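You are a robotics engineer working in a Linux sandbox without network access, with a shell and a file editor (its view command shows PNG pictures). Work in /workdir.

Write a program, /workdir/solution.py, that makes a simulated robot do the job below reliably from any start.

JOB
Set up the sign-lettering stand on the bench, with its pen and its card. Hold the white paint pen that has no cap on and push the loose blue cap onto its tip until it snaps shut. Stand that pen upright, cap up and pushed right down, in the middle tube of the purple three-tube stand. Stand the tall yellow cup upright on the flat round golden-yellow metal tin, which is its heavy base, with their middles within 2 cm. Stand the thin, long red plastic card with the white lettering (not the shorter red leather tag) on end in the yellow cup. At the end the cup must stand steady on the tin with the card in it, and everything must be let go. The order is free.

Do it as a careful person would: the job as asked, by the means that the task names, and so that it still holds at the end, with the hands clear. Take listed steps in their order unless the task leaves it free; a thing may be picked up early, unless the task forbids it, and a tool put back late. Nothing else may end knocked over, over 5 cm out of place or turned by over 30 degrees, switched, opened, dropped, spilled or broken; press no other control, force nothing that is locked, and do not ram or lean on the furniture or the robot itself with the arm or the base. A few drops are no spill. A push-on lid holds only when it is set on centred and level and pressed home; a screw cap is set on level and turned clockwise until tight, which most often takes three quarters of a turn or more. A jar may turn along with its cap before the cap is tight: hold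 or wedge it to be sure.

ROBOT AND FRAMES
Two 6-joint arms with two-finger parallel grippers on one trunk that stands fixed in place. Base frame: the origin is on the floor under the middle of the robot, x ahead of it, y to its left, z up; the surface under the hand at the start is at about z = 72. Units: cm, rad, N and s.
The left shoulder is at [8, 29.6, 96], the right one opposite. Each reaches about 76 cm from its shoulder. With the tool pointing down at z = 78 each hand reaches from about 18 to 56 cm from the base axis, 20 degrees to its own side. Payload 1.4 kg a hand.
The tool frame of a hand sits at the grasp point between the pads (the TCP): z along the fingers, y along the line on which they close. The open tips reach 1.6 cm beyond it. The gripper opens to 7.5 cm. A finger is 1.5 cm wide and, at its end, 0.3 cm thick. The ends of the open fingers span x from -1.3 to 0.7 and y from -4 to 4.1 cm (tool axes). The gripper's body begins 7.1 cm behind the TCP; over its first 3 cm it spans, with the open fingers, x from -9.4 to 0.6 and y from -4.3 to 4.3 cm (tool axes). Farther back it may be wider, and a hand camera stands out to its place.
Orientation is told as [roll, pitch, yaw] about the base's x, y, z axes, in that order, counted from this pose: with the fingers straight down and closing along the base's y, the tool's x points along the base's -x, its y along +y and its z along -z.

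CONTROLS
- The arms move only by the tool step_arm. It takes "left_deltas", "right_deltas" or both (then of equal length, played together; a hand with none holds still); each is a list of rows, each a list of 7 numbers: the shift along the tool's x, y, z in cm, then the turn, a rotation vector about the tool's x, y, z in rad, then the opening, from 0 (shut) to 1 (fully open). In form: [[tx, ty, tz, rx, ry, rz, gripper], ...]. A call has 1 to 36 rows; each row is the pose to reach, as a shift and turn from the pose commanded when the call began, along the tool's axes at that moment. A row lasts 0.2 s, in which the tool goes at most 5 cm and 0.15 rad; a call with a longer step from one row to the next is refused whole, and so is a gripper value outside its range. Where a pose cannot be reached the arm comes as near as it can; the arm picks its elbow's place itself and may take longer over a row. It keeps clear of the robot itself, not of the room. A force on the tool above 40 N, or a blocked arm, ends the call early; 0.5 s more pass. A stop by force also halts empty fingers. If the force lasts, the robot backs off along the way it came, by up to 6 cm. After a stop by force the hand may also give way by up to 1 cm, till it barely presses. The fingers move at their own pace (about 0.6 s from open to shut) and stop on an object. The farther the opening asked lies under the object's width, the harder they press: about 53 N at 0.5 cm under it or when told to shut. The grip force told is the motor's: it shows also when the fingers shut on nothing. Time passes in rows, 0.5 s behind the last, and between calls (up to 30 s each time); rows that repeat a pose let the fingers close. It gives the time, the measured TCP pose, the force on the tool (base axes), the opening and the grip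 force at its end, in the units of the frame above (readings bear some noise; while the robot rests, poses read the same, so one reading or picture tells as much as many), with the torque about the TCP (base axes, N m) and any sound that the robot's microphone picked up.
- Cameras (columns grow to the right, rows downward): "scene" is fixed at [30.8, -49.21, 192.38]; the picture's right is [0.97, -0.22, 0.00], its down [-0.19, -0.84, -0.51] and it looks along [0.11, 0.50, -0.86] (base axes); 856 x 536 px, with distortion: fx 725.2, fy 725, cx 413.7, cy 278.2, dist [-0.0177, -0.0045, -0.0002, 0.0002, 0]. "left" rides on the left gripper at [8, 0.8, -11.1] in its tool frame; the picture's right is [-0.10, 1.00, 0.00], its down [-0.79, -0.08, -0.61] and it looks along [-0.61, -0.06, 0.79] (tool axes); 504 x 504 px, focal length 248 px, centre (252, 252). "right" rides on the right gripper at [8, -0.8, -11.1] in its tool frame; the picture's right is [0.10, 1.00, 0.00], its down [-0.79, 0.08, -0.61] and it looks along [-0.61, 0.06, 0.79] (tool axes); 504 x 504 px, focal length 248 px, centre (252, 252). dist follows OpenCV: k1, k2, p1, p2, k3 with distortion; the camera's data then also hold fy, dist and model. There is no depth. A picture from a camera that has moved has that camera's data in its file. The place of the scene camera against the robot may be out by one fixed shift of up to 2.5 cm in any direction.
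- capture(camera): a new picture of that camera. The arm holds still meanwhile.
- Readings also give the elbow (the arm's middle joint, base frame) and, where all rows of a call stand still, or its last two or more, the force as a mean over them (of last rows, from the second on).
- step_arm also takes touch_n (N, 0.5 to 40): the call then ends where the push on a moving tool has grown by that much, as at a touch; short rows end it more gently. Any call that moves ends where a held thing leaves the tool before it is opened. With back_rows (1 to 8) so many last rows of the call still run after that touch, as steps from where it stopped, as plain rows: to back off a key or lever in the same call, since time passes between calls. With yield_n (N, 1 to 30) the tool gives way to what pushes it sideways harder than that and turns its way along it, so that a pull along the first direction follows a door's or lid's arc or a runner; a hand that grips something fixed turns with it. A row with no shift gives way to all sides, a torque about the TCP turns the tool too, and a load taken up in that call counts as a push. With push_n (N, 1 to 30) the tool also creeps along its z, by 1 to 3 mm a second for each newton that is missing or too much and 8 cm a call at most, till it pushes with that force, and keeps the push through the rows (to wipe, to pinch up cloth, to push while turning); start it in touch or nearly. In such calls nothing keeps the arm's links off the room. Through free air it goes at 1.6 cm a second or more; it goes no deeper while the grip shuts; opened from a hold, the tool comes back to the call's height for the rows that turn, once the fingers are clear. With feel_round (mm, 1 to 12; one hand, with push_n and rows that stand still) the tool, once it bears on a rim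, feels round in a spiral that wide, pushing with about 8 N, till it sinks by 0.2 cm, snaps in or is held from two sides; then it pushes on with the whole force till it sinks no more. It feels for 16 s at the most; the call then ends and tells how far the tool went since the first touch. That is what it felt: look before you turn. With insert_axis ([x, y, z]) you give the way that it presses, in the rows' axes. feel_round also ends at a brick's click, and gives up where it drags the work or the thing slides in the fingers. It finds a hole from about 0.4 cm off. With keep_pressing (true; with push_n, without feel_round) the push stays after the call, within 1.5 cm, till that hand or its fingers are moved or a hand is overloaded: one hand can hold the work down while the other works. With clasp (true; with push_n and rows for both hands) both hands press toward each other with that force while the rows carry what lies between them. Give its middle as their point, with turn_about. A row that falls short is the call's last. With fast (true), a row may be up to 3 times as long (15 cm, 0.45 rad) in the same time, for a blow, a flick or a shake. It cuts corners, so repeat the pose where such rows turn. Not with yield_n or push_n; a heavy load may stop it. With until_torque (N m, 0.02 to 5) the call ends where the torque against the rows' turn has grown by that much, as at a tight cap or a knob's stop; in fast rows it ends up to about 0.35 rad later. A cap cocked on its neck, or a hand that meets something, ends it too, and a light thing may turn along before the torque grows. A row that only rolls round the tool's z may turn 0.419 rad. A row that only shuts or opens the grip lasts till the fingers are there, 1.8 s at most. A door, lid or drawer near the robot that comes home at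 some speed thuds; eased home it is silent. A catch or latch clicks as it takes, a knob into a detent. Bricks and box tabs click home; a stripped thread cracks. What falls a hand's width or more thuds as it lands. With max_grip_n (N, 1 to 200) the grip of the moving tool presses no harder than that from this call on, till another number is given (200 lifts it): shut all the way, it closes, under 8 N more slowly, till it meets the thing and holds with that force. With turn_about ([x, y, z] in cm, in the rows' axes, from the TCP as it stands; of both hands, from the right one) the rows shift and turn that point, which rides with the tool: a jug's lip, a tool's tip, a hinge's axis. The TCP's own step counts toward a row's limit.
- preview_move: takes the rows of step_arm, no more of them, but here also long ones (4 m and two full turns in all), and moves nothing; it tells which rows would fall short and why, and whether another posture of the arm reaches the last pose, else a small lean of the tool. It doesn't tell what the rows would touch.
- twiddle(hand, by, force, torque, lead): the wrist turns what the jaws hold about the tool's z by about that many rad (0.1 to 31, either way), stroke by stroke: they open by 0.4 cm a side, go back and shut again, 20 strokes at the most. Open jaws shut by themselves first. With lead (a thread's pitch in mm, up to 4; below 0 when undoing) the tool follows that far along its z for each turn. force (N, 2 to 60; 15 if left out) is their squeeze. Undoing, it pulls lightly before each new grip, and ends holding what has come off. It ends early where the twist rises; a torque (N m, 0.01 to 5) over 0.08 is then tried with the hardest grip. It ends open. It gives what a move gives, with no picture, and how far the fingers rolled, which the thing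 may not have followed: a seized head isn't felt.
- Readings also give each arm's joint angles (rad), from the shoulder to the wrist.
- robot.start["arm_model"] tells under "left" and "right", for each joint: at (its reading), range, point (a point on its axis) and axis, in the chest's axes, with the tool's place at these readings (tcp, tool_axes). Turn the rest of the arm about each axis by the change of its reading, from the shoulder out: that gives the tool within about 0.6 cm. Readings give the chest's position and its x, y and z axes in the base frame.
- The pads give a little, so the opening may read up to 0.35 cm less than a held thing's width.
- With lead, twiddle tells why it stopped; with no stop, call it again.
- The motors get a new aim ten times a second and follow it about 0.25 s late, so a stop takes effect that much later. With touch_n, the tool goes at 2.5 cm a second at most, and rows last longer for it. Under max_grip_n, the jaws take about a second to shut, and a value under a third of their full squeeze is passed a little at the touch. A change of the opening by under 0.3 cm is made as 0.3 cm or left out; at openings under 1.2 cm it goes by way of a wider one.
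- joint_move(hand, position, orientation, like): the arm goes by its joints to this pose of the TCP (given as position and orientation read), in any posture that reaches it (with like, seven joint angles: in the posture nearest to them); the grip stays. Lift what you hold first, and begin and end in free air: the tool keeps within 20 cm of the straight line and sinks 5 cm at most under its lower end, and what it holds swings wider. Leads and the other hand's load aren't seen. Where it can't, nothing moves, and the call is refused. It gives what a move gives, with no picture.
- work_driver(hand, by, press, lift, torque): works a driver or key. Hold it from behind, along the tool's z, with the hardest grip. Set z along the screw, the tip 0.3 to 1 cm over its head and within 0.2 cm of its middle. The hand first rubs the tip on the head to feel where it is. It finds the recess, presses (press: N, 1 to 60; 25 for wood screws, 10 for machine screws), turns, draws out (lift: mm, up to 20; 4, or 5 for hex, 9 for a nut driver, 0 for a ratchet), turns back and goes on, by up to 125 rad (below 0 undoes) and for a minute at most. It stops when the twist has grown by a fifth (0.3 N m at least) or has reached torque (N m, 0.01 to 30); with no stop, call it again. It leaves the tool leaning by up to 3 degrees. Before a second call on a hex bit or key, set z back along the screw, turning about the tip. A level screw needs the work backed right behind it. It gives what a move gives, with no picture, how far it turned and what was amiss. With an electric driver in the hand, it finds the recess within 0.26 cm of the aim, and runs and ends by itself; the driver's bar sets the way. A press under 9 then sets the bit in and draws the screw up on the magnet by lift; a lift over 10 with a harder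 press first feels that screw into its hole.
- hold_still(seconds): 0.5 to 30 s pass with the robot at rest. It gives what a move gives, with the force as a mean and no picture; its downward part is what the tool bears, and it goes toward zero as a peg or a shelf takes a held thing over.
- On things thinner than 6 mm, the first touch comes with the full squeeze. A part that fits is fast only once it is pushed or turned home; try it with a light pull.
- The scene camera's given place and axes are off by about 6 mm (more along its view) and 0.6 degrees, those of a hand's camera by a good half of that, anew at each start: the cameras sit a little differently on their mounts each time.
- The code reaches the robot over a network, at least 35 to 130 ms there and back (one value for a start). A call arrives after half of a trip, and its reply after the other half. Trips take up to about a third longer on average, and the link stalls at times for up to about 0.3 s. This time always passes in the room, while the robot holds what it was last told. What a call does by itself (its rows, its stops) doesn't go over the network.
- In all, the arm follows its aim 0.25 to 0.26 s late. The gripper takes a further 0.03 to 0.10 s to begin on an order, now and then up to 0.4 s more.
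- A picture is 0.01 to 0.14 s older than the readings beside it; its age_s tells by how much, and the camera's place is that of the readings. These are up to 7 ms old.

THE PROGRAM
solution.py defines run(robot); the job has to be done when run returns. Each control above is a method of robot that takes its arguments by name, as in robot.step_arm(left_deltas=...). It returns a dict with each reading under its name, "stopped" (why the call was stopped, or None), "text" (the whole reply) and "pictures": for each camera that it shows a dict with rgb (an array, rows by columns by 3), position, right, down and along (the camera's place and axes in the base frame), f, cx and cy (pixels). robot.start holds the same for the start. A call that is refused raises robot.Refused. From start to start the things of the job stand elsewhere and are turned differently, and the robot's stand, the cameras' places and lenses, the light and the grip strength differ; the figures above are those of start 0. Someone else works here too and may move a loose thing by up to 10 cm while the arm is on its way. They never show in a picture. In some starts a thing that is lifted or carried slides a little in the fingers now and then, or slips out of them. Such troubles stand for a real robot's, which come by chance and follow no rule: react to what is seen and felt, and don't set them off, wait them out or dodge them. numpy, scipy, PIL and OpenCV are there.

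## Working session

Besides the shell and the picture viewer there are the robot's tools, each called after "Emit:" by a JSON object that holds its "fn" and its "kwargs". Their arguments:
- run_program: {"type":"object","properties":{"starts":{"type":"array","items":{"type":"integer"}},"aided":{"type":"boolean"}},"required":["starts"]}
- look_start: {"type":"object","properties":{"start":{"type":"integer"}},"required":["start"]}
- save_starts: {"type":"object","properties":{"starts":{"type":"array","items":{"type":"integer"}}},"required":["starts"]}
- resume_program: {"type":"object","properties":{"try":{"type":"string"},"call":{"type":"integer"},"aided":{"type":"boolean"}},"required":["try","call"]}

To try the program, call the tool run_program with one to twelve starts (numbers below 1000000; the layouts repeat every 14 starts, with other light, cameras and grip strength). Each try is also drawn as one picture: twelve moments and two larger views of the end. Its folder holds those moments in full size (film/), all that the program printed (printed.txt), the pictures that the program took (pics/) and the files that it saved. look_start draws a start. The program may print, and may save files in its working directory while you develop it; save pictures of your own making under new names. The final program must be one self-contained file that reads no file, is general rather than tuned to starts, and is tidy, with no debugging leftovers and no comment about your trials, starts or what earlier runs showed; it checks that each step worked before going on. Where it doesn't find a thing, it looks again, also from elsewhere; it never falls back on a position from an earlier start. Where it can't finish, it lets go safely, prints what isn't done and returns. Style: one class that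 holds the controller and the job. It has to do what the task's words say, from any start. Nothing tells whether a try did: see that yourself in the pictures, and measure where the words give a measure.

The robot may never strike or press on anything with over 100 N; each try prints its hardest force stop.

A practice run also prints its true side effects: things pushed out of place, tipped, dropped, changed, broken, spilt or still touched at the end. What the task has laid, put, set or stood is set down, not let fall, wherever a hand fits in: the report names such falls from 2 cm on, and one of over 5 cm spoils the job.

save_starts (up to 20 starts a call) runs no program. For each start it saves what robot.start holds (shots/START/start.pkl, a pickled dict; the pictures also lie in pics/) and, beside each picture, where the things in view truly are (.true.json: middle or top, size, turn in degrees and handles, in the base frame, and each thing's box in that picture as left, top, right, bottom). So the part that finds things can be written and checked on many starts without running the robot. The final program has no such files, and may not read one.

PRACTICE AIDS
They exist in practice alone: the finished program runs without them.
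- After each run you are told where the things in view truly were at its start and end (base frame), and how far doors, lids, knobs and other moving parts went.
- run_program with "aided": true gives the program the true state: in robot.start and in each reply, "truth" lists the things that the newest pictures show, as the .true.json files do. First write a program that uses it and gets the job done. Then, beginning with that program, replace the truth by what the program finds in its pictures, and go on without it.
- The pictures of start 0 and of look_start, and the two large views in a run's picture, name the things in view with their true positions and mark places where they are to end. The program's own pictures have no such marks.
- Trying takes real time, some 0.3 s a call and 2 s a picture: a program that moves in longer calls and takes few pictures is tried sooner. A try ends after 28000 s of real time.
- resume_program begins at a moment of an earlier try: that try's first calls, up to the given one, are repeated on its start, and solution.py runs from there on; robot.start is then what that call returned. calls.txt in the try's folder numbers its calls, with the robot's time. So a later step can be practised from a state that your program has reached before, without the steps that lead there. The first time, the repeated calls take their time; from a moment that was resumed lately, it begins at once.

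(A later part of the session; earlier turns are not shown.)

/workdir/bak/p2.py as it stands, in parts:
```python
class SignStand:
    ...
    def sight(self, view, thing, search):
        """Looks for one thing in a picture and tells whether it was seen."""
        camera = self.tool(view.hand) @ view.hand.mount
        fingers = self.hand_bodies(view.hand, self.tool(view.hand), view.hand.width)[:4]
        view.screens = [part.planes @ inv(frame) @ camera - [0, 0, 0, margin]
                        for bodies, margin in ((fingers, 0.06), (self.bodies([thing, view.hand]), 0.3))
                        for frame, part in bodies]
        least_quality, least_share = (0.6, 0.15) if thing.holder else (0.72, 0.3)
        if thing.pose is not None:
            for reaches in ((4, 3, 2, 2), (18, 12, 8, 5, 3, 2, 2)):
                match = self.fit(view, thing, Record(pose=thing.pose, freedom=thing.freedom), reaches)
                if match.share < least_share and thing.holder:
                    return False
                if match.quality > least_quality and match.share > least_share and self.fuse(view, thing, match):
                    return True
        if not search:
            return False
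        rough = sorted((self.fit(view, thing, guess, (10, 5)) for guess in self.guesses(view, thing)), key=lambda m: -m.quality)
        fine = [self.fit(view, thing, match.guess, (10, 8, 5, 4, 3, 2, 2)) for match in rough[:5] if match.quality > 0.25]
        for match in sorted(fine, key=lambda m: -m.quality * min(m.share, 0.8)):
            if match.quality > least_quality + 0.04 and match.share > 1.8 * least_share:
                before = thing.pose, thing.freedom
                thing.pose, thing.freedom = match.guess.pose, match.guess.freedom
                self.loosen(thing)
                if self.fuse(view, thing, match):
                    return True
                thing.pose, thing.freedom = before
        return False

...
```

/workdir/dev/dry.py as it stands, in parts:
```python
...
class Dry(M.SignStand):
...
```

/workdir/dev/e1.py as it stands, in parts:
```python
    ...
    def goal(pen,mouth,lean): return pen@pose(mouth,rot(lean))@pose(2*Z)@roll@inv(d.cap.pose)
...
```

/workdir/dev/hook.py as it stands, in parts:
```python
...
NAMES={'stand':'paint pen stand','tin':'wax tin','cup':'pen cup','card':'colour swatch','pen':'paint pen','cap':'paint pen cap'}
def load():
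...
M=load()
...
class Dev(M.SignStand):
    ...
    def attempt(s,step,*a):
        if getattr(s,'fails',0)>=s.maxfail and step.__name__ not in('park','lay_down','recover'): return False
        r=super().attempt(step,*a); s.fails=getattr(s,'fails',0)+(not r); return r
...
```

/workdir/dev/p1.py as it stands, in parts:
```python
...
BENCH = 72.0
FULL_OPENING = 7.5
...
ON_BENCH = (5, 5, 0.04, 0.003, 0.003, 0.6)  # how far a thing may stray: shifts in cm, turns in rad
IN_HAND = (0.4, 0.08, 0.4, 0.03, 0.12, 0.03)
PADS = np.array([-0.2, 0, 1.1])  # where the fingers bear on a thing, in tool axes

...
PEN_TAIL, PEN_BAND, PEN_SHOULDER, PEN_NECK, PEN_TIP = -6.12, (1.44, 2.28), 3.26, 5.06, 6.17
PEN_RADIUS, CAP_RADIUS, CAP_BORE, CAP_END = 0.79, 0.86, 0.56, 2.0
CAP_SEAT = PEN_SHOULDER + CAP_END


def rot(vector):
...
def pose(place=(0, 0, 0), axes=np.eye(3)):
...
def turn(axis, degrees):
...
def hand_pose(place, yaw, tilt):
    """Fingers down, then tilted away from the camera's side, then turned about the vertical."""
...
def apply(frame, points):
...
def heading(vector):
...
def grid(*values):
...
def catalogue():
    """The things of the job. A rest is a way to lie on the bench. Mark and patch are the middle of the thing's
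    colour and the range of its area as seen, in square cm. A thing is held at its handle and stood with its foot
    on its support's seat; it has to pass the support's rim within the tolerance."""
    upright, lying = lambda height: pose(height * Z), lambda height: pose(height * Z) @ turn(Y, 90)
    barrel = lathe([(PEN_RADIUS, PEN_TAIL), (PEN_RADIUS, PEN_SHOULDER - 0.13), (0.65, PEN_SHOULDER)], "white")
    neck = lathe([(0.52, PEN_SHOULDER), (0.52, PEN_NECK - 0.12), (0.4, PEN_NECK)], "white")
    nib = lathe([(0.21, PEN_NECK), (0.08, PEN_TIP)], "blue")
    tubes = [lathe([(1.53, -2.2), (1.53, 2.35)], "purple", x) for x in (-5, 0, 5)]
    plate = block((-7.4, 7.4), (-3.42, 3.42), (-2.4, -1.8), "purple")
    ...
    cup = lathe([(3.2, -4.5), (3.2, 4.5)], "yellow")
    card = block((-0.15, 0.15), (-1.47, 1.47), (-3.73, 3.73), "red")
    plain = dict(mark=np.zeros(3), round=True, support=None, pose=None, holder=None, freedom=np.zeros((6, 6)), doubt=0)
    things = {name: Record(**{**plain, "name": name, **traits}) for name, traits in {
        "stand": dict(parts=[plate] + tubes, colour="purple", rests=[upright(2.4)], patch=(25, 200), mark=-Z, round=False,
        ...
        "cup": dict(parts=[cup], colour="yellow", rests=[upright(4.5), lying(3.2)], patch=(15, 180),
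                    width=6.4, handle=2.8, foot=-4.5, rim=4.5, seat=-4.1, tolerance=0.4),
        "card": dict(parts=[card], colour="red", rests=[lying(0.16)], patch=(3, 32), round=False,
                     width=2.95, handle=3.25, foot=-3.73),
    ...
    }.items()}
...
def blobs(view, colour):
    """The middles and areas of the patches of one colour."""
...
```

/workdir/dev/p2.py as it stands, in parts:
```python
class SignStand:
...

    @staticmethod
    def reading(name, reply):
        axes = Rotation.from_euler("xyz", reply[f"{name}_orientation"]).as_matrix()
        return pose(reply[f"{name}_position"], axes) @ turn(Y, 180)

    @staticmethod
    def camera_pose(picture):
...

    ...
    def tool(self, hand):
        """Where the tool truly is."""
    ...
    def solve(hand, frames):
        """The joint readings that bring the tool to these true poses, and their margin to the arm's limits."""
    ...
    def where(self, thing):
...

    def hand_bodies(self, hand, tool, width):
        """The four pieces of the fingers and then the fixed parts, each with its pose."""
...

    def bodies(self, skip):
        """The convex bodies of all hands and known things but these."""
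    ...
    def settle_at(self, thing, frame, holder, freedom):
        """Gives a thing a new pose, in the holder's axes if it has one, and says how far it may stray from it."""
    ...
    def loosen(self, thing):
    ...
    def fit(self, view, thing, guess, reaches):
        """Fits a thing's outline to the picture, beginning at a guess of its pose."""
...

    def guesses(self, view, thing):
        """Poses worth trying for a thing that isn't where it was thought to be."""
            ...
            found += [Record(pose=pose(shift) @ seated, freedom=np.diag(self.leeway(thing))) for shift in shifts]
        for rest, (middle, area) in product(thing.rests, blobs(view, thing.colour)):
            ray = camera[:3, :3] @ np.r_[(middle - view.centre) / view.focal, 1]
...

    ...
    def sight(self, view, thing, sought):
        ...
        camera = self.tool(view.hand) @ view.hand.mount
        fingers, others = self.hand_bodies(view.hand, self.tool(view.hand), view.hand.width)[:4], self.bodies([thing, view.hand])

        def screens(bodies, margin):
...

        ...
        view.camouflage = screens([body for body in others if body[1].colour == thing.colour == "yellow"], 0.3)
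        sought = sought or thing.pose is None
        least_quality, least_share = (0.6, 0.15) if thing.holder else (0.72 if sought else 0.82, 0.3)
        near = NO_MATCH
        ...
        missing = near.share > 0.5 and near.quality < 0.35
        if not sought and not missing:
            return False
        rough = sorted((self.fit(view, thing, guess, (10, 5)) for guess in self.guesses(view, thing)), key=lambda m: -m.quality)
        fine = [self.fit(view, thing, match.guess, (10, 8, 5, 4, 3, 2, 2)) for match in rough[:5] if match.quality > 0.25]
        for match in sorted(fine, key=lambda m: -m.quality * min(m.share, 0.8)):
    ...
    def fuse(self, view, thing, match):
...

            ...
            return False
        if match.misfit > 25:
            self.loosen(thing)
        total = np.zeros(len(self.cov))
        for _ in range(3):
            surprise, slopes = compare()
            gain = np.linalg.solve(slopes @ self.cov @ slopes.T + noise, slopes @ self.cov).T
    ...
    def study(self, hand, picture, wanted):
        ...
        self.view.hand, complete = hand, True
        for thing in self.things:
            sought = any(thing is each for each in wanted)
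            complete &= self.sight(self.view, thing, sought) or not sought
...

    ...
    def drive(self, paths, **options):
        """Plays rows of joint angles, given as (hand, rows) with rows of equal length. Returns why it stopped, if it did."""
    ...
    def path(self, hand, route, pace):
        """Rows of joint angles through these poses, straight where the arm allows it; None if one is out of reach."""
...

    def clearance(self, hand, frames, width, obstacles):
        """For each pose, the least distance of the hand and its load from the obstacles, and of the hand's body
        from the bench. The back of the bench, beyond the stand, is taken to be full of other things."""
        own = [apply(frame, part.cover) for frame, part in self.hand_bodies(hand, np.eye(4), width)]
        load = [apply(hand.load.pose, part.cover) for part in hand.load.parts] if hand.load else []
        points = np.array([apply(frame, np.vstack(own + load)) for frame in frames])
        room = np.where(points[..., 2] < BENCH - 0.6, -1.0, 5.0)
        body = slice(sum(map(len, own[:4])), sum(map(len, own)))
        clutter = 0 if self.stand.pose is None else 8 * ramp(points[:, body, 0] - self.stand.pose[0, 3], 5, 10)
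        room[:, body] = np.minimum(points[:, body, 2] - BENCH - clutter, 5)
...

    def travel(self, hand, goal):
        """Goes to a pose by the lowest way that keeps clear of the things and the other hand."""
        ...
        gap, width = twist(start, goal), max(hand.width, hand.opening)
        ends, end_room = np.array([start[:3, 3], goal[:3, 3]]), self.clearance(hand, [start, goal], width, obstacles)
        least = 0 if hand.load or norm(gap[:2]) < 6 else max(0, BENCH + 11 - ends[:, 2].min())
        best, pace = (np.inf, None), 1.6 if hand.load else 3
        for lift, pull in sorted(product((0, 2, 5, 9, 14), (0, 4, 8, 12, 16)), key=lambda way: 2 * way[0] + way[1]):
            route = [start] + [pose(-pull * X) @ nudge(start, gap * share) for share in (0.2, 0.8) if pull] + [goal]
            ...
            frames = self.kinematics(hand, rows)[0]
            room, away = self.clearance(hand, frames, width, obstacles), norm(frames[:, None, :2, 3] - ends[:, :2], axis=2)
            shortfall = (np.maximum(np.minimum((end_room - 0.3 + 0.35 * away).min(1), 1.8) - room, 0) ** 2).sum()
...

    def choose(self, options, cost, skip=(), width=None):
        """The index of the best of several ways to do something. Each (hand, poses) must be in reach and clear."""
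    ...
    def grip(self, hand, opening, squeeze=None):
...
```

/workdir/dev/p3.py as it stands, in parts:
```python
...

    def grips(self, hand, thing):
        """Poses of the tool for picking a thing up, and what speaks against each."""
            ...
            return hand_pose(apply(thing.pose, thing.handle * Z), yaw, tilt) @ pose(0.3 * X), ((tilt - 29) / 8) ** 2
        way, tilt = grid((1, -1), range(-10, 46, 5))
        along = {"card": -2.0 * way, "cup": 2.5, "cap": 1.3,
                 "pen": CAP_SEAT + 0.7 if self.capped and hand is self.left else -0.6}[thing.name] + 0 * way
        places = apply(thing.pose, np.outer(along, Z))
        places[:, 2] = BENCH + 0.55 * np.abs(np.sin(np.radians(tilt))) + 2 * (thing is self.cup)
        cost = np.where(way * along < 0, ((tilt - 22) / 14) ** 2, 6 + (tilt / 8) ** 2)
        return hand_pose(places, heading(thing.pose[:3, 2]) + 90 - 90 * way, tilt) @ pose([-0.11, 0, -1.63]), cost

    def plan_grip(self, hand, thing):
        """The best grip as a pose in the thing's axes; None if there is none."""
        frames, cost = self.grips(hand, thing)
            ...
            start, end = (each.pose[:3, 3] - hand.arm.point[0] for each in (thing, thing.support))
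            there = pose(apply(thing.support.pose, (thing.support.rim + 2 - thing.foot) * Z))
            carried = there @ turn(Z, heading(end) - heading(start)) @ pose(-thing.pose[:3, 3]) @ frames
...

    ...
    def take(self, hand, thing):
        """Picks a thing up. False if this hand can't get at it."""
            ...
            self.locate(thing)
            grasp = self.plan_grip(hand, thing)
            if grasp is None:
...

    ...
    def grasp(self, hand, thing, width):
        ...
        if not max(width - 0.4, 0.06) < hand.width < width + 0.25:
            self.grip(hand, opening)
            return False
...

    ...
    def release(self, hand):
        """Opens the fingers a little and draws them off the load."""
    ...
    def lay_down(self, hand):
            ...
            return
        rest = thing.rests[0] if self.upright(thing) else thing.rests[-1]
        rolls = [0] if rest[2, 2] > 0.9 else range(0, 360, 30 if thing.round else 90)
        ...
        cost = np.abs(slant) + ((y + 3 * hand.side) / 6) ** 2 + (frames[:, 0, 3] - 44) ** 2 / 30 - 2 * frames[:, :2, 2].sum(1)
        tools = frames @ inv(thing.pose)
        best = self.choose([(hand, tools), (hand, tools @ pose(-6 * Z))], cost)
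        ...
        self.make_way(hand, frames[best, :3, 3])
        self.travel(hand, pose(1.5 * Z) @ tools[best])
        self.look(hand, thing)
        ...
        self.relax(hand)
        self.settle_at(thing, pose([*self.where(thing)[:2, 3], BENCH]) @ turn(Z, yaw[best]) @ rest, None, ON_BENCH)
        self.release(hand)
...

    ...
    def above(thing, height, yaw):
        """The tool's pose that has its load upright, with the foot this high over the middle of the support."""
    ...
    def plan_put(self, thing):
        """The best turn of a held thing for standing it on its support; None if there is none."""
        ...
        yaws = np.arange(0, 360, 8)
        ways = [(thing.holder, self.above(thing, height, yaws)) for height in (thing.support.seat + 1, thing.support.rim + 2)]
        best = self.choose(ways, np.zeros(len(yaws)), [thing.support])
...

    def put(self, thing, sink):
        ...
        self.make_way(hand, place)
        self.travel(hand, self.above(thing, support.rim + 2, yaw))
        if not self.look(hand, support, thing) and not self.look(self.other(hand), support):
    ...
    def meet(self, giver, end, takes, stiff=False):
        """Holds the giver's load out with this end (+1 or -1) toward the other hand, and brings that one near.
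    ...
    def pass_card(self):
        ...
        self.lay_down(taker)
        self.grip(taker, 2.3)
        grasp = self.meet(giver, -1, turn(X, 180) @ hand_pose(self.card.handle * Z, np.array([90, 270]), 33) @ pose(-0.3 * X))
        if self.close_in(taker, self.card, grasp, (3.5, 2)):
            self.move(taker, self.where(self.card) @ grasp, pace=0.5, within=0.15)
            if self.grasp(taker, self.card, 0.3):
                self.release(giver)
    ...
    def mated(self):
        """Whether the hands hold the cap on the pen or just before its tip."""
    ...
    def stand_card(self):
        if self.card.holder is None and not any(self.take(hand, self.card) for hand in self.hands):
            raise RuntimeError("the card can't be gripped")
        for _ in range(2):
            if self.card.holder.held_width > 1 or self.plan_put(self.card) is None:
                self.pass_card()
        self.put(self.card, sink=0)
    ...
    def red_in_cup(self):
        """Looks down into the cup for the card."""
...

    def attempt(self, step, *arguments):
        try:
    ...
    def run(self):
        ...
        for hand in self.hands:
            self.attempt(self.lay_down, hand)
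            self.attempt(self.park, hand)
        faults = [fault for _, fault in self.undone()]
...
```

```bash
cd /workdir; cp dev/p[123].py bak/; python3 - <<'E'
import re
def sub(f,a,b,n=1):
    s=open(f).read(); assert s.count(a)==n,(f,a,s.count(a)); open(f,'w').write(s.replace(a,b))
p1,p2,p3='dev/p1.py','dev/p2.py','dev/p3.py'
sub(p1,'width=6.4, handle=2.8,','width=6.4, handle=1.6,')
sub(p1,'rests=[lying(0.16)], patch=(3, 32), round=False,','rests=[lying(0.16), lying(1.47) @ turn(Z, 90)], patch=(3, 32), round=False,')
sub(p1,'A rest is a way to lie on the bench. Mark','A rest is a way to lie on the bench, the usual one first. Mark')
sub(p1,'PADS = np.array','HOVER = 3.5  # a load is carried this high over what it passes, in case it sinks in the fingers\nPADS = np.array')
sub(p2,'def guesses(self, view, thing):','def guesses(self, view, thing, rests):')
sub(p2,'product(thing.rests, blobs(','product(rests, blobs(')
sub(p2,'''        fingers, others = self.hand_bodies(view.hand, self.tool(view.hand), view.hand.width)[:4], self.bodies([thing, view.hand])
''','''        fingers = self.hand_bodies(view.hand, self.tool(view.hand), view.hand.width)[:4]
        others = self.bodies([thing, view.hand] + [each for each in self.things if each.doubt])
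''')
sub(p2,'''        sought = sought or thing.pose is None
''','')
sub(p2,'''        if not sought and not missing:
            return False
        rough = sorted((self.fit(view, thing, guess, (10, 5)) for guess in self.guesses(view, thing)), key=lambda m: -m.quality)
''','''        if not (sought or missing or thing.pose is None):
            return False
        guesses = self.guesses(view, thing, thing.rests if sought else thing.rests[:1])
        rough = sorted((self.fit(view, thing, guess, (10, 5)) for guess in guesses), key=lambda m: -m.quality)
''')
sub(p2,'''        if match.misfit > 25:
            self.loosen(thing)
''','''        if match.misfit > 25:
            if thing.holder is None and match.share < 0.5:
                return False
            self.loosen(thing)
''')
sub(p2,'''        for thing in self.things:
            sought = any(''','''        for thing in sorted(self.things, key=lambda thing: thing.holder is not hand):
            sought = any(''')
sub(p2,'''    def clearance(self, hand, frames, width, obstacles):
        """For each pose, the least distance of the hand and its load from the obstacles, and of the hand's body
        from the bench. The back of the bench, beyond the stand, is taken to be full of other things."""
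''','''    def clearance(self, hand, frames, width, obstacles, sag=0.0):
        """For each pose, the least distance of the hand and its load, which may sag, from the obstacles, and of the
        hand's body from the bench. The back of the bench, beyond the stand, is taken to be full of other things."""
''')
sub(p2,'''        points = np.array([apply(frame, np.vstack(own + load)) for frame in frames])
        room = np.where(points[..., 2] < BENCH - 0.6, -1.0, 5.0)
        body = slice(sum(map(len, own[:4])), sum(map(len, own)))
''','''        points = np.array([apply(frame, np.vstack(own + load + load)) for frame in frames])
        room = np.where(points[..., 2] < BENCH - 0.6, -1.0, 5.0)
        points[:, sum(map(len, own + load)):, 2] -= sag
        body = slice(sum(map(len, own[:4])), sum(map(len, own)))
''')
sub(p2,'''        ends, end_room = np.array([start[:3, 3], goal[:3, 3]]), self.clearance(hand, [start, goal], width, obstacles)
        least = 0 if hand.load or norm(gap[:2]) < 6 else max(0, BENCH + 11 - ends[:, 2].min())
        best, pace = (np.inf, None), 1.6 if hand.load else 3
''','''        ends, sag = np.array([start[:3, 3], goal[:3, 3]]), HOVER - 1.5
        end_room, lower = self.clearance(hand, [start, goal], width, obstacles, sag), (start, goal)[ends[:, 2].argmin()]
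        least = BENCH + 11 - lower[2, 3] if hand.load is None else BENCH + HOVER - self.bottom(hand.load, lower @ hand.load.pose)
        least = max(least, 0) * (norm(gap[:2]) > 6)
        best, pace = (np.inf, None), 1.6 if hand.load else 3
''')
sub(p2,'room, away = self.clearance(hand, frames, width, obstacles), norm(','room, away = self.clearance(hand, frames, width, obstacles, sag), norm(')
sub(p2,'''    def hand_bodies(self,''','''    @staticmethod
    def bottom(thing, frames):
        """The height of a thing's lowest point at these poses."""
        return frames[..., 2, 3] + (frames[..., 2, :3] @ np.vstack([part.cover for part in thing.parts]).T).min(-1)

    def hand_bodies(self,''')
# p3
sub(p3,'(thing.support.rim + 2 - thing.foot)','(thing.support.rim + HOVER - thing.foot)')
sub(p3,'thing.support.rim + 2)]','thing.support.rim + HOVER)]')
sub(p3,'self.above(thing, support.rim + 2, yaw)','self.above(thing, support.rim + HOVER, yaw)')
s=open(p3).read()
a=s.index('        rest = thing.rests[0] if self.upright'); b=s.index('        tools = frames @ inv(thing.pose)')
s=s[:a]+'''        rests = [rest @ turn(Z, roll) for rest in thing.rests
                 for roll in range(0, 360, 360 if rest[2, 2] > 0.9 else 30 if thing.round else 180)]
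        x, y, yaw, slant, index = grid((-12, -8, -4), range(-15, 16, 3), range(0, 360, 15), (0, -15, 15, -30, 30), range(len(rests)))
        rests = np.array(rests)[index.astype(int)]
        frames = pose(np.c_[self.stand.pose[0, 3] + x, y, BENCH + 0 * x]) @ turn(Z, yaw) @ turn(Y, slant) @ rests
        frames[:, 2, 3] += BENCH - self.bottom(thing, frames)
        cost = np.abs(slant) + ((y + 3 * hand.side) / 6) ** 2 + (frames[:, 0, 3] - 44) ** 2 / 30 - 2 * frames[:, :2, 2].sum(1)
        cost += 20 * (np.abs(rests[:, 2, 3] - thing.rests[0][2, 3]) > 0.1)
'''+s[b:]
s=s.replace("@ turn(Z, yaw[best]) @ rest, None","@ turn(Z, yaw[best]) @ rests[best], None")
s=s.replace("self.travel(hand, pose(1.5 * Z) @ tools[best])","self.travel(hand, pose(2.5 * Z) @ tools[best])")
s=s.replace('''        grasp = self.meet(giver, -1, turn(X, 180) @ hand_pose(self.card.handle * Z, np.array([90, 270]), 33) @ pose(-0.3 * X))
''','''        yaws, tilts = np.array([90, 270]), np.array([33, 37, 41, 45])
        over_cup = apply(self.cup.pose, (self.cup.seat - self.card.foot + self.card.handle) * Z)
        margins = self.solve(taker, hand_pose(over_cup, heading(over_cup - taker.arm.point[0]), tilts))[1]
        tilt = tilts[np.argmax(margins > 0.08)]  # the hand reaches farther the more it is tilted
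        grasp = self.meet(giver, -1, turn(X, 180) @ hand_pose(self.card.handle * Z, yaws, tilt) @ pose(-0.3 * X))
''')
open(p3,'w').write(s)
E
grep -n "thing.width\|card.width" dev/p3.py
```

```text
88:        best = self.choose([(hand, frames), (hand, frames @ pose(-7 * Z))], cost, [thing], min(thing.width + 2, FULL_OPENING))
113:            self.grip(hand, thing.width + 2)
117:                if self.grasp(hand, thing, thing.width):
```

```bash
cd /workdir; export OMP_NUM_THREADS=1 OPENBLAS_NUM_THREADS=1; python3 - <<'E'
def sub(f,a,b,n=1):
    s=open(f).read(); assert s.count(a)==n,(f,a,s.count(a)); open(f,'w').write(s.replace(a,b))
p1,p2,p3='dev/p1.py','dev/p2.py','dev/p3.py'
sub(p1,'CAP_SEAT = PEN_SHOULDER + CAP_END\n','CAP_SEAT = PEN_SHOULDER + CAP_END\nCARD_THICKNESS = 0.3\n')
sub(p3,'min(thing.width + 2, FULL_OPENING))','min(self.girth(thing) + 2, FULL_OPENING))')
sub(p3,'self.grip(hand, thing.width + 2)','self.grip(hand, self.girth(thing) + 2)')
sub(p3,'self.grasp(hand, thing, thing.width)','self.grasp(hand, thing, self.girth(thing))')
sub(p3,'self.grasp(taker, self.card, 0.3)','self.grasp(taker, self.card, CARD_THICKNESS)')
sub(p3,'self.grip(taker, 2.3)','self.grip(taker, CARD_THICKNESS + 2)')
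sub(p3,'''    def grips(self,''','''    def girth(self, thing):
        """How wide a thing is between the fingers that pick it up."""
        return CARD_THICKNESS if thing is self.card and abs(thing.pose[2, 1]) > 0.7 else thing.width

    def grips(self,''')
sub(p3,'''        if self.card.holder is None and not any(self.take(hand, self.card) for hand in self.hands):
            raise RuntimeError("the card can't be gripped")
        for _ in range(2):
            if self.card.holder.held_width > 1 or self.plan_put(self.card) is None:
''','''        if self.card.holder is None and self.card.doubt and self.red_in_cup():
            self.card_in = True
            return
        if self.card.holder is None and not any(self.take(hand, self.card) for hand in self.hands):
            raise RuntimeError("the card can't be gripped")
        for _ in range(2):
            by_its_end = self.card.holder.held_width < 1 and self.card.pose[2, 2] < -0.6
            if not by_its_end or self.plan_put(self.card) is None:
''')
sub(p3,'''    def attempt(self,''','''    def let_go(self, hand):
        """Gives up the load, if there is one: on a free spot, or else on what lies straight below it."""
        if self.mated():
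            self.attempt(self.part_hands)
        if not self.attempt(self.lay_down, hand) and hand.load is not None:
            thing = hand.load
            rows = self.path(hand, [pose((BENCH - self.bottom(thing, self.where(thing))) * Z) @ self.tool(hand)], 0.5)
            if rows is not None:
                self.drive([(hand, rows)], touch_n=6)
            self.settle_at(thing, self.where(thing), None, ON_BENCH)
            self.release(hand)

    def attempt(self,''')
sub(p3,'''            self.attempt(self.lay_down, hand)
            self.attempt(self.park, hand)''','''            self.attempt(self.let_go, hand)
            self.attempt(self.park, hand)''')
sub('dev/hook.py',"('park','lay_down','recover')","('park','lay_down','recover','let_go')")
E
time python3 dev/dry.py 'range(14)'
```

```text
0/0  ok t287 cpu3 p1 l1 ['hook90 unreachable'] 
1/0  ok t275 cpu3 p1 l1 [] 
2/0  ok t277 cpu3 p1 l1 [] 
3/0  ok t288 cpu3 p1 l1 ['hook90 unreachable'] 
4/0  ok t281 cpu3 p1 l1 [] 
5/0  ok t279 cpu3 p1 l1 [] 
6/0  ok t324 cpu3 p2 l1 [] 
7/0  ok t277 cpu3 p1 l1 [] 
8/0  ok t277 cpu3 p1 l1 [] 
9/0  ok t285 cpu3 p1 l1 [] 
10/0  ok t282 cpu3 p1 l1 [] 
11/0  ok t277 cpu3 p1 l1 ['hook90 unreachable'] 
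12/0  ok t279 cpu3 p1 l1 ['hook90 unreachable'] 
13/0  ok t278 cpu3 p1 l1 [] 
real	0m19.910s
user	0m37.394s
sys	0m1.330s
```

```bash
cd /workdir; export OMP_NUM_THREADS=1 OPENBLAS_NUM_THREADS=1; time timeout 560 python3 dev/dry.py 'range(14)' tin,cup,card,pen,cap 'range(3)' > /tmp/dry1.txt; grep -c " ok " /tmp/dry1.txt; grep -E "UNDONE|FAIL|ROW|\{" /tmp/dry1.txt | sed "s/'hook[0-9]* unreachable',* *//g" | cut -c1-330
```

```text
205
0/0 tin [ 2.9 -3.1] -29 UNDONE t458 cpu5 p0 l15 ['lay_down:left', "FAIL cap_pen:: the pen can't be gripped"] 
6/602 tin [ 5.9 -3.6] 5 UNDONE t1488 cpu13 p22 l12 ['lay_down:left', "FAIL stand_card:/put:card: the card can't be brought to the cup in this grip"] 
12/1202 tin [ 2.3 -3.7] -17 UNDONE t446 cpu4 p0 l15 ['lay_down:left', "FAIL cap_pen:: the pen can't be gripped"] 
5/500 cup [ 4.8 -3.4] 17 ok t280 cpu3 p1 l1 [] {('printed vase', 'stand_cup:/take:left,cup'): 0.9, ('printed vase', 'stand_cup:/put:cup'): 0.6}
6/602 cup [ 8.3 -3.4] 3 ok t327 cpu3 p2 l1 [] {('printed vase', 'stand_cup:/take:left,cup'): 0.4, ('printed vase', 'stand_cup:/put:cup'): 0.9}
7/701 cup [3.6 2.7] -11 ok t278 cpu3 p1 l1 [] {('printed vase', 'stand_cup:/take:left,cup'): 0.9, ('printed vase', 'stand_cup:/put:cup'): 0.7}
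8/800 cup [ 4.8 -5.4] 6 ok t277 cpu3 p1 l1 [] {('printed vase', 'stand_cup:/take:left,cup'): 0.8, ('printed vase', 'stand_cup:/put:cup'): 0.6}
1/101 card [6.3 6.2] 11 ok t287 cpu3 p1 l1 [] {('printed vase', 'stand_card:/take:left,card'): -0.7, ('printed vase', 'stand_card:/pass_card:/meet:left'): 0.8}
1/102 card [4.6 1.3] -23 ok t279 cpu3 p1 l1 [] {('printed vase', 'stand_card:/take:left,card'): 0.6}
7/700 card [8.8 3.3] 10 ok t279 cpu3 p1 l1 [] {('printed vase', 'stand_card:/take:left,card'): -0.7, ('printed vase', 'stand_card:/pass_card:/meet:left'): 0.7}
0/1 pen [1.9 4.5] 27 UNDONE t451 cpu4 p0 l15 ['lay_down:left', "FAIL cap_pen:: the pen can't be gripped"] 
13/1302 pen [-0.8  5.3] 4 UNDONE t450 cpu4 p0 l15 ['lay_down:left', "FAIL cap_pen:: the pen can't be gripped"] 
real	4m58.384s
user	9m32.310s
sys	0m16.592s
```

```bash
cd /workdir; export OMP_NUM_THREADS=1 OPENBLAS_NUM_THREADS=1; cat > /tmp/a.py <<'E'
import sys;sys.path.insert(0,'/workdir/dev')
from dry import *
d=Dry(6,np.random.default_rng(602),'tin',None)
print(d.tin.pose[:3,3],d.stand.pose[:3,3],d.pen.pose[:3,3])
np.set_printoptions(precision=2)
for hand in d.hands:
  for z in (81.4,86,93.5):
    p=np.r_[d.tin.pose[:2,3],z]
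    print(hand.name,z,d.solve(hand,M.hand_pose(p,M.heading(p-hand.arm.point[0]),np.array([33,37,41,45,50,55,60])))[1])
for k in range(14):
    L=LAY[k]; print(k,{n:np.round(L[NAMES[n]]['centre'][:2],1).tolist() for n in NAMES},L['paint pen']['yaw'])
E
python3 /tmp/a.py; grep -h "printed vase" -r /tmp/dry1.txt | head -0; python3 - <<'E'
import pickle,numpy as np
CL,LAY=pickle.load(open('/workdir/dev/clutter.pkl','rb'))
for n,c,z,yaw,tilt,f in sorted(CL,key=lambda r:r[1][0])[:26]: print(n,np.round(c,1),np.round(z,1),yaw,np.round(f,1))
E
```

```text
[58.9  1.  73. ] [59.  15.  74.4] [55.1 -4.9 72.8]
left 81.4 [0.23 0.48 0.7  0.78 0.78 0.78 0.78]
left 86 [0.09 0.34 0.58 0.78 0.78 0.78 0.78]
left 93.5 [-0.27 -0.01  0.25  0.49  0.78  0.78  0.78]
right 81.4 [0.09 0.33 0.56 0.78 0.78 0.78 0.78]
right 86 [-0.06  0.2   0.44  0.67  0.78  0.78  0.78]
right 93.5 [-0.42 -0.15  0.11  0.36  0.65  0.78  0.78]
0 {'stand': [54.0, 15.0], 'tin': [48.9, 4.0], 'cup': [52.8, 40.6], 'card': [48.7, 32.1], 'pen': [50.1, -4.9], 'cap': [48.0, -23.0]} 91.0
1 {'stand': [54.0, 10.0], 'tin': [46.6, -2.0], 'cup': [50.1, 33.3], 'card': [51.8, 23.4], 'pen': [50.1, -9.9], 'cap': [48.0, -28.0]} 91.0
2 {'stand': [54.0, 10.0], 'tin': [49.1, -1.5], 'cup': [50.1, 28.3], 'card': [38.4, 27.7], 'pen': [50.1, -9.9], 'cap': [48.0, -28.0]} 91.0
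3 {'stand': [54.0, 5.0], 'tin': [47.6, -7.4], 'cup': [46.4, 26.4], 'card': [37.1, 28.0], 'pen': [50.1, -14.9], 'cap': [48.0, -33.0]} 91.0
4 {'stand': [49.0, 5.0], 'tin': [39.8, -5.8], 'cup': [44.7, 31.1], 'card': [50.9, 15.9], 'pen': [45.1, -14.9], 'cap': [43.0, -33.0]} 91.0
5 {'stand': [54.0, 10.0], 'tin': [49.8, -1.3], 'cup': [53.1, 32.0], 'card': [37.4, 13.6], 'pen': [50.1, -9.9], 'cap': [48.0, -28.0]} 91.0
6 {'stand': [59.0, 15.0], 'tin': [53.0, 4.6], 'cup': [58.6, 28.3], 'card': [45.5, 21.5], 'pen': [55.1, -4.9], 'cap': [53.0, -23.0]} 91.0
7 {'stand': [59.0, 10.0], 'tin': [48.8, -1.7], 'cup': [60.0, 28.0], 'card': [56.9, 19.0], 'pen': [55.1, -9.9], 'cap': [53.0, -28.0]} 91.0
8 {'stand': [54.0, 10.0], 'tin': [50.1, -0.8], 'cup': [53.3, 34.9], 'card': [40.8, 9.9], 'pen': [50.1, -9.9], 'cap': [48.0, -28.0]} 91.0
9 {'stand': [54.0, 10.0], 'tin': [50.4, -1.4], 'cup': [50.2, 34.4], 'card': [41.6, 33.0], 'pen': [50.1, -9.9], 'cap': [48.0, -28.0]} 91.0
10 {'stand': [54.0, 15.0], 'tin': [51.7, 2.9], 'cup': [54.7, 37.6], 'card': [40.6, 22.1], 'pen': [50.1, -4.9], 'cap': [48.0, -23.0]} 91.0
11 {'stand': [49.0, 10.0], 'tin': [39.7, -1.2], 'cup': [43.4, 35.0], 'card': [33.2, 18.6], 'pen': [45.1, -9.9], 'cap': [43.0, -28.0]} 91.0
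12 {'stand': [54.0, 10.0], 'tin': [48.3, 0.3], 'cup': [50.1, 34.8], 'card': [39.8, 11.7], 'pen': [50.1, -9.9], 'cap': [48.0, -28.0]} 91.0
13 {'stand': [54.0, 15.0], 'tin': [49.2, 5.7], 'cup': [46.4, 32.9], 'card': [35.1, 18.8], 'pen': [50.1, -4.9], 'cap': [48.0, -23.0]} 91.0
game turret [-6.  46.  74.8] [3.8 3.6 5.6] -88.0 [72.  77.6]
game turret [ 0.  40.  74.8] [3.8 3.6 5.6] -95.0 [72.  77.6]
ball bearing [  6.5 -38.5  72.3] [2.2 2.2 0.7] -92.0 [72.  72.7]
brass insert [  6.5 -15.5  72.6] [1.2 1.2 1.2] -92.0 [72.  73.2]
printed mount [ 7.  -8.5 72.9] [5.  3.6 1.8] -88.0 [72.  73.8]
idler wheel [  7.2 -30.   72.9] [5.6 5.6 1.8] -88.0 [72.  73.8]
badge front [  7.2 -58.5  72.3] [5.8 5.8 0.6] -88.0 [72.  72.6]
badge back [  7.2 -50.   72.3] [5.4 5.4 0.7] -88.0 [72.  72.7]
leather key tag [  9.  -68.   72.2] [6.  3.4 0.5] -88.0 [72.  72.5]
toy rocket [ 9.  42.  75.7] [4.2 4.2 7.5] -95.0 [72.  79.5]
brass insert [ 10.  -17.5  72.6] [1.2 1.2 1.2] -88.0 [72.  73.2]
ball bearing [ 10.5 -40.   72.3] [2.2 2.2 0.7] -88.0 [72.  72.7]
printed vase [11.1 17.1 76.5] [6.1 6.2 9. ] 20.0 [72. 81.]
printed vase [11.2 28.  76.5] [6.1 6.2 9. ] 0.0 [72. 81.]
printed mount [13.  -8.  72.9] [5.  3.6 1.8] -95.0 [72.  73.8]
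brass insert [ 13.5 -16.   72.6] [1.2 1.2 1.2] -95.0 [72.  73.2]
paint pot cap [13.5  2.5 77.2] [2.6 2.6 1.3] -92.0 [76.6 77.9]
paint pot [13.5  2.5 74.7] [3.  3.  5.5] -92.0 [72.  77.5]
idler wheel [ 14.  -28.   72.9] [5.6 5.6 1.8] -95.0 [72.  73.8]
ball bearing [ 14.  -38.   72.3] [2.2 2.2 0.7] -95.0 [72.  72.7]
badge back [ 14.  -49.   72.3] [5.4 5.4 0.7] -95.0 [72.  72.7]
badge front [ 14.  -57.   72.3] [5.8 5.8 0.6] -95.0 [72.  72.6]
leather key tag [ 14.  -67.5  72.2] [6.  3.4 0.5] -95.0 [72.  72.5]
paint pot cap [18.5 -0.5 77.2] [2.6 2.6 1.3] -88.0 [76.6 77.9]
paint pot cap [19.   5.  77.2] [2.6 2.6 1.3] -95.0 [76.6 77.9]
paint pot [19.   5.  74.7] [3.  3.  5.5] -95.0 [72.  77.5]
```

```bash
cd /workdir; export OMP_NUM_THREADS=1 OPENBLAS_NUM_THREADS=1; python3 - <<'E'
def sub(f,a,b,n=1):
    s=open(f).read(); assert s.count(a)==n,(f,a,s.count(a)); open(f,'w').write(s.replace(a,b))
p1,p2,p3='dev/p1.py','dev/p2.py','dev/p3.py'
sub(p3,'''        over_cup = apply(self.cup.pose, (self.cup.seat - self.card.foot + self.card.handle) * Z)''',
'''        over_cup = apply(self.cup.pose, (self.cup.rim + HOVER - self.card.foot + self.card.handle) * Z)''')
sub(p3,'''tilt = tilts[np.argmax(margins > 0.08)]''','''tilt = tilts[np.argmax(margins > 0.06)]''')
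sub(p3,'''        way, tilt = grid((1, -1), range(-10, 46, 5))
        along = {"card": -2.0 * way, "cup": 2.5, "cap": 1.3,
                 "pen": CAP_SEAT + 0.7 if self.capped and hand is self.left else -0.6}[thing.name] + 0 * way
''','''        by_barrel = thing is self.pen and not (self.capped and hand is self.left)
        way, tilt, shift = grid((1, -1), range(-10, 46, 5), (0, 1.3, -1.5, -3) if by_barrel else [0])
        along = shift + {"card": -2.0 * way, "cup": 2.5, "cap": 1.3, "pen": -0.6 if by_barrel else CAP_SEAT + 0.7}[thing.name]
''')
sub(p3,'''cost = np.where(way * along < 0, ((tilt - 22) / 14) ** 2, 6 + (tilt / 8) ** 2)''','''cost = np.where(way * (along - shift) < 0, ((tilt - 22) / 14) ** 2, 6 + (tilt / 8) ** 2) + 3 * np.abs(shift)''')
sub(p3,'''        """The best grip as a pose in the thing's axes; None if there is none."""''','''        """The best grip as a pose in the thing's axes, with the opening for it; None if there is none."""''')
sub(p3,'''        best = self.choose([(hand, frames), (hand, frames @ pose(-7 * Z))], cost, [thing], min(self.girth(thing) + 2, FULL_OPENING))
        return None if best is None else inv(thing.pose) @ frames[best]
''','''        for opening in np.minimum(self.girth(thing) + np.array([2, 1]), FULL_OPENING):
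            best = self.choose([(hand, frames), (hand, frames @ pose(-7 * Z))], cost, [thing], opening)
            if best is not None:
                return inv(thing.pose) @ frames[best], opening
        return None, None
''')
sub(p3,'grasp = self.plan_grip(hand, thing)','grasp, opening = self.plan_grip(hand, thing)')
sub(p3,'self.grip(hand, self.girth(thing) + 2)','self.grip(hand, opening)')
E
cat > /tmp/a.py <<'E'
import sys;sys.path.insert(0,'/workdir/dev')
from dry import *
from multiprocessing import Pool
jobs=[(0,0,'tin',None),(6,602,'tin',None),(12,1202,'tin',None),(0,1,'pen',None),(13,1302,'pen',None)]+[(k,0,None,None) for k in (0,6,7,10,12,13)]
with Pool(2) as P:
    for r in P.imap(one,jobs): print(r)
E
python3 /tmp/a.py
```

```text
0/0 tin [ 2.9 -3.1] -29 ok t282 cpu3 p1 l1 [] 
6/602 tin [ 5.9 -3.6] 5 ok t281 cpu3 p1 l1 [] 
12/1202 tin [ 2.3 -3.7] -17 ok t275 cpu3 p1 l1 [] 
0/1 pen [1.9 4.5] 27 ok t278 cpu3 p1 l1 [] 
13/1302 pen [-0.8  5.3] 4 ok t275 cpu3 p1 l1 [] 
0/0  ok t287 cpu3 p1 l1 ['hook90 unreachable'] 
6/0  ok t268 cpu3 p1 l1 [] 
7/0  ok t277 cpu3 p1 l1 [] 
10/0  ok t282 cpu3 p1 l1 [] 
12/0  ok t279 cpu3 p1 l1 ['hook90 unreachable'] 
13/0  ok t278 cpu3 p1 l1 [] 
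```

```bash
cd /workdir; export OMP_NUM_THREADS=1 OPENBLAS_NUM_THREADS=1; time timeout 570 python3 dev/dry.py 'range(14)' card,pen,cap,cup 'range(3)' drop > /tmp/dry2.txt; grep -c " ok " /tmp/dry2.txt; grep -E "UNDONE|FAIL|ROW|\{" /tmp/dry2.txt | sed "s/'hook[0-9]* unreachable',* *//g" | cut -c1-300
```

```text
136
2/202 pen [ 8.3 -3.3] 67 ok t278 cpu3 p1 l1 [] {('idler wheel', 'cap_pen:/take:right,pen'): 1.0}
6/601 pen [ 8.  -0.4] 105 UNDONE t442 cpu4 p0 l15 ['lay_down:left', "FAIL cap_pen:: the pen can't be gripped"] 
7/701 pen [3.6 2.7] -67 UNDONE t445 cpu5 p0 l15 ['lay_down:left', "FAIL cap_pen:: the pen can't be gripped"] 
1/100 cap [-5.6  1.4] -165 UNDONE t171 cpu8 p0 l2 ['FAIL stand_pen:/put:pen: the left hand has no clear way', 'lay_down:left'] 
1/101 cap [-3.2 -8.1] 33 UNDONE t176 cpu9 p0 l2 ['FAIL stand_pen:/put:pen: the left hand has no clear way', 'lay_down:left'] 
1/102 cap [2.5 8.6] -73 UNDONE t76 cpu9 p0 l15 ['FAIL cap_pen:/lay_down:right: there is no place for the cap', 'FAIL lay_down:right: there is no place for the cap'] 
2/200 cap [ 2.5 -3.4] -116 UNDONE t73 cpu9 p0 l15 ['FAIL cap_pen:/lay_down:right: there is no place for the cap', 'FAIL lay_down:right: there is no place for the cap'] 
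2/202 cap [ 8.3 -3.3] 67 UNDONE t81 cpu9 p0 l15 ['FAIL cap_pen:/lay_down:right: there is no place for the cap', 'FAIL lay_down:right: there is no place for the cap'] {('ball bearing', ''): 1.0}
3/300 cap [-1.8 -6. ] -89 UNDONE t172 cpu8 p0 l2 ['FAIL stand_pen:/put:pen: the left hand has no clear way', 'lay_down:left'] 
4/401 cap [-4.3  0.5] 128 UNDONE t172 cpu8 p0 l2 ['FAIL stand_pen:/put:pen: the left hand has no clear way', 'lay_down:left'] 
4/402 cap [ 1.  -5.4] -67 UNDONE t171 cpu8 p0 l2 ['FAIL stand_pen:/put:pen: the left hand has no clear way', 'lay_down:left', 'FAIL lay_down:left: there is no place for the pen'] 
5/501 cap [-6.4  1.4] 21 UNDONE t173 cpu8 p0 l2 ['FAIL stand_pen:/put:pen: the left hand has no clear way', 'lay_down:left'] 
5/502 cap [ 8.2 -3.4] -12 ok t283 cpu3 p1 l1 [] {('ball bearing', 'cap_pen:/take:right,cap'): 0.8}
6/601 cap [ 8.  -0.4] 105 UNDONE t49 cpu0 p0 l0 ["FAIL cap_pen:: the cap can't be gripped"] 
7/700 cap [-2.1 -9.3] -16 UNDONE t73 cpu9 p0 l15 ['FAIL cap_pen:/lay_down:right: there is no place for the cap', 'FAIL lay_down:right: there is no place for the cap'] 
8/800 cap [6.7 1.3] 82 UNDONE t78 cpu9 p0 l15 ['FAIL cap_pen:/lay_down:right: there is no place for the cap', 'FAIL lay_down:right: there is no place for the cap'] 
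8/801 cap [-4.6 -2.9] -27 UNDONE t174 cpu8 p0 l2 ['FAIL stand_pen:/put:pen: the left hand has no clear way', 'lay_down:left'] 
8/802 cap [-2.3 -4.1] 113 UNDONE t75 cpu9 p0 l15 ['FAIL cap_pen:/lay_down:right: there is no place for the cap', 'FAIL lay_down:right: there is no place for the cap'] 
9/900 cap [-0.5 -9.4] -122 UNDONE t174 cpu7 p0 l2 ['FAIL stand_pen:/put:pen: the left hand has no clear way', 'lay_down:left'] 
9/901 cap [-4.7 -3.9] 128 UNDONE t74 cpu9 p0 l15 ['FAIL cap_pen:/lay_down:right: there is no place for the cap', 'FAIL lay_down:right: there is no place for the cap'] 
9/902 cap [8.2 3.1] 33 ok t344 cpu4 p1 l2 ['lay_down:left', "FAIL stand_pen:/put:pen: the pen can't be brought to the stand in this grip"] 
10/1001 cap [ 5.1 -0.7] 129 UNDONE t74 cpu8 p0 l15 ['FAIL cap_pen:/lay_down:right: there is no place for the cap', 'FAIL lay_down:right: there is no place for the cap'] 
11/1100 cap [-4.2  7.3] -178 UNDONE t172 cpu10 p0 l15 ['lay_down:left', 'FAIL stand_pen:/put:pen/lay_down:left: there is no place for the pen', 'FAIL lay_down:left: there is no place for the pen'] 
11/1101 cap [ 1.5 -8.8] 142 UNDONE t175 cpu10 p0 l15 ['lay_down:left', 'FAIL stand_pen:/put:pen/lay_down:left: there is no place for the pen', 'FAIL lay_down:left: there is no place for the pen'] 
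11/1102 cap [4.2 7.9] -70 UNDONE t138 cpu9 p0 l14 ['lay_down:left', 'FAIL stand_pen:/put:pen/lay_down:left: there is no place for the pen', 'FAIL lay_down:left: there is no place for the pen'] 
12/1200 cap [ 5.5 -5.9] -114 UNDONE t175 cpu8 p0 l2 ['FAIL stand_pen:/put:pen: the left hand has no clear way', 'lay_down:left'] 
12/1201 cap [ 4.8 -2.7] -32 UNDONE t73 cpu9 p0 l15 ['FAIL cap_pen:/lay_down:right: there is no place for the cap', 'FAIL lay_down:right: there is no place for the cap'] 
12/1202 cap [ 2.3 -3.7] -104 UNDONE t174 cpu9 p0 l2 ['FAIL stand_pen:/put:pen: the left hand has no clear way', 'lay_down:left'] 
0/0 cup [-6.3  4.3] 83 UNDONE t313 cpu4 p0 l3 ['lay_down:left', "FAIL stand_cup:/put:cup: the cup can't be brought to the tin in this grip", 'FAIL stand_card:/take:left,card: the left hand has no clear way'] 
0/2 cup [-5.4  4.2] 70 UNDONE t313 cpu4 p0 l3 ['lay_down:left', "FAIL stand_cup:/put:cup: the cup can't be brought to the tin in this grip", 'FAIL stand_card:/take:left,card: the left hand has no clear way'] 
1/102 cup [-5.3  7.7] 23 ok t314 cpu4 p1 l2 ['lay_down:left', "FAIL stand_cup:/put:cup: the cup can't be brought to the tin in this grip"] 
2/201 cup [4.8 0.8] 15 ok t375 cpu5 p1 l3 ['lay_down:left', "FAIL stand_cup:/put:cup: the cup can't be brought to the tin in this grip"] {('printed vase', 'stand_cup:/take:left,cup'): -0.8}
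3/300 cup [-1.8 -6. ] -89 ok t358 cpu4 p1 l2 ['lay_down:left', "FAIL stand_cup:/put:cup: the cup can't be brought to the tin in this grip"] 
3/302 cup [ -0.4 -10. ] 20 ok t318 cpu4 p1 l2 ['lay_down:left', "FAIL stand_cup:/put:cup: the cup can't be brought to the tin in this grip"] 
5/501 cup [-6.4  1.4] 21 ok t392 cpu5 p1 l3 ['lay_down:left', "FAIL stand_cup:/put:cup: the cup can't be brought to the tin in this grip"] 
5/502 cup [-2.8 -9.2] 39 ok t392 cpu4 p1 l3 ['lay_down:left', "FAIL stand_cup:/put:cup: the cup can't be brought to the tin in this grip"] {('printed vase', 'stand_cup:/take:left,cup'): 0.4}
6/601 cup [-4.6 -5.2] -7 UNDONE t489 cpu7 p0 l13 ['lay_down:left', "FAIL stand_cup:/put:cup: the cup can't be brought to the tin in this grip"] 
6/602 cup [ 5.9 -3.6] 30 UNDONE t499 cpu7 p0 l13 ['lay_down:left', "FAIL stand_cup:/put:cup: the cup can't be brought to the tin in this grip"] {('printed vase', 'stand_cup:/take:left,cup'): 0.9, ('printed vase', 'stand_cup:/put:cup/lay_down:left'): 0.7}
7/702 cup [1.  4.2] 106 UNDONE t182 cpu2 p0 l1 ["FAIL stand_cup:: the cup can't be gripped"] 
8/801 cup [-4.6 -2.9] -27 ok t387 cpu4 p1 l3 ['lay_down:left', "FAIL stand_cup:/put:cup: the cup can't be brought to the tin in this grip"] 
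9/900 cup [-0.5 -9.4] -122 UNDONE t281 cpu8 p0 l2 ['FAIL stand_cup:/put:cup: the left hand has no clear way', 'lay_down:left'] 
9/901 cup [6.1 0.2] -32 ok t376 cpu4 p1 l3 ['lay_down:left', "FAIL stand_cup:/put:cup: the cup can't be brought to the tin in this grip"] {('printed vase', 'stand_cup:/take:left,cup'): -1.1, ('printed vase', 'stand_cup:/put:cup/lay_down:left'): 0.2}
9/902 cup [ 1.  -4.6] -48 ok t286 cpu3 p1 l1 [] {('printed vase', 'stand_cup:/take:left,cup'): -0.1}
10/1002 cup [ 0.6 -8.5] -40 ok t378 cpu4 p1 l3 ['lay_down:left', "FAIL stand_cup:/put:cup: the cup can't be brought to the tin in this grip"] {('printed vase', 'stand_cup:/take:left,cup'): -0.5}
12/1200 cup [ 5.5 -5.9] -114 ok t335 cpu4 p1 l1 [] {('printed vase', 'stand_cup:/take:left,cup'): 0.6}
12/1201 cup [ 4.8 -2.7] -32 UNDONE t266 cpu4 p0 l3 ['lay_down:left', "FAIL stand_cup:/put:cup: the cup can't be brought to the tin in this grip", "FAIL stand_cup:: the cup can't be gripped"] {('printed vase', 'stand_cup:/take:left,cup'): 0.7}
13/1300 cup [0.5 4.2] -2 ok t322 cpu4 p1 l2 ['lay_down:left', "FAIL stand_cup:/put:cup: the cup can't be brought to the tin in this grip"] 
13/1302 cup [-0.8  5.3] 25 ok t322 cpu3 p1 l2 ['lay_down:left', "FAIL stand_cup:/put:cup: the cup can't be brought to the tin in this grip"] 
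real	5m29.594s
user	10m33.219s
sys	0m15.742s
```

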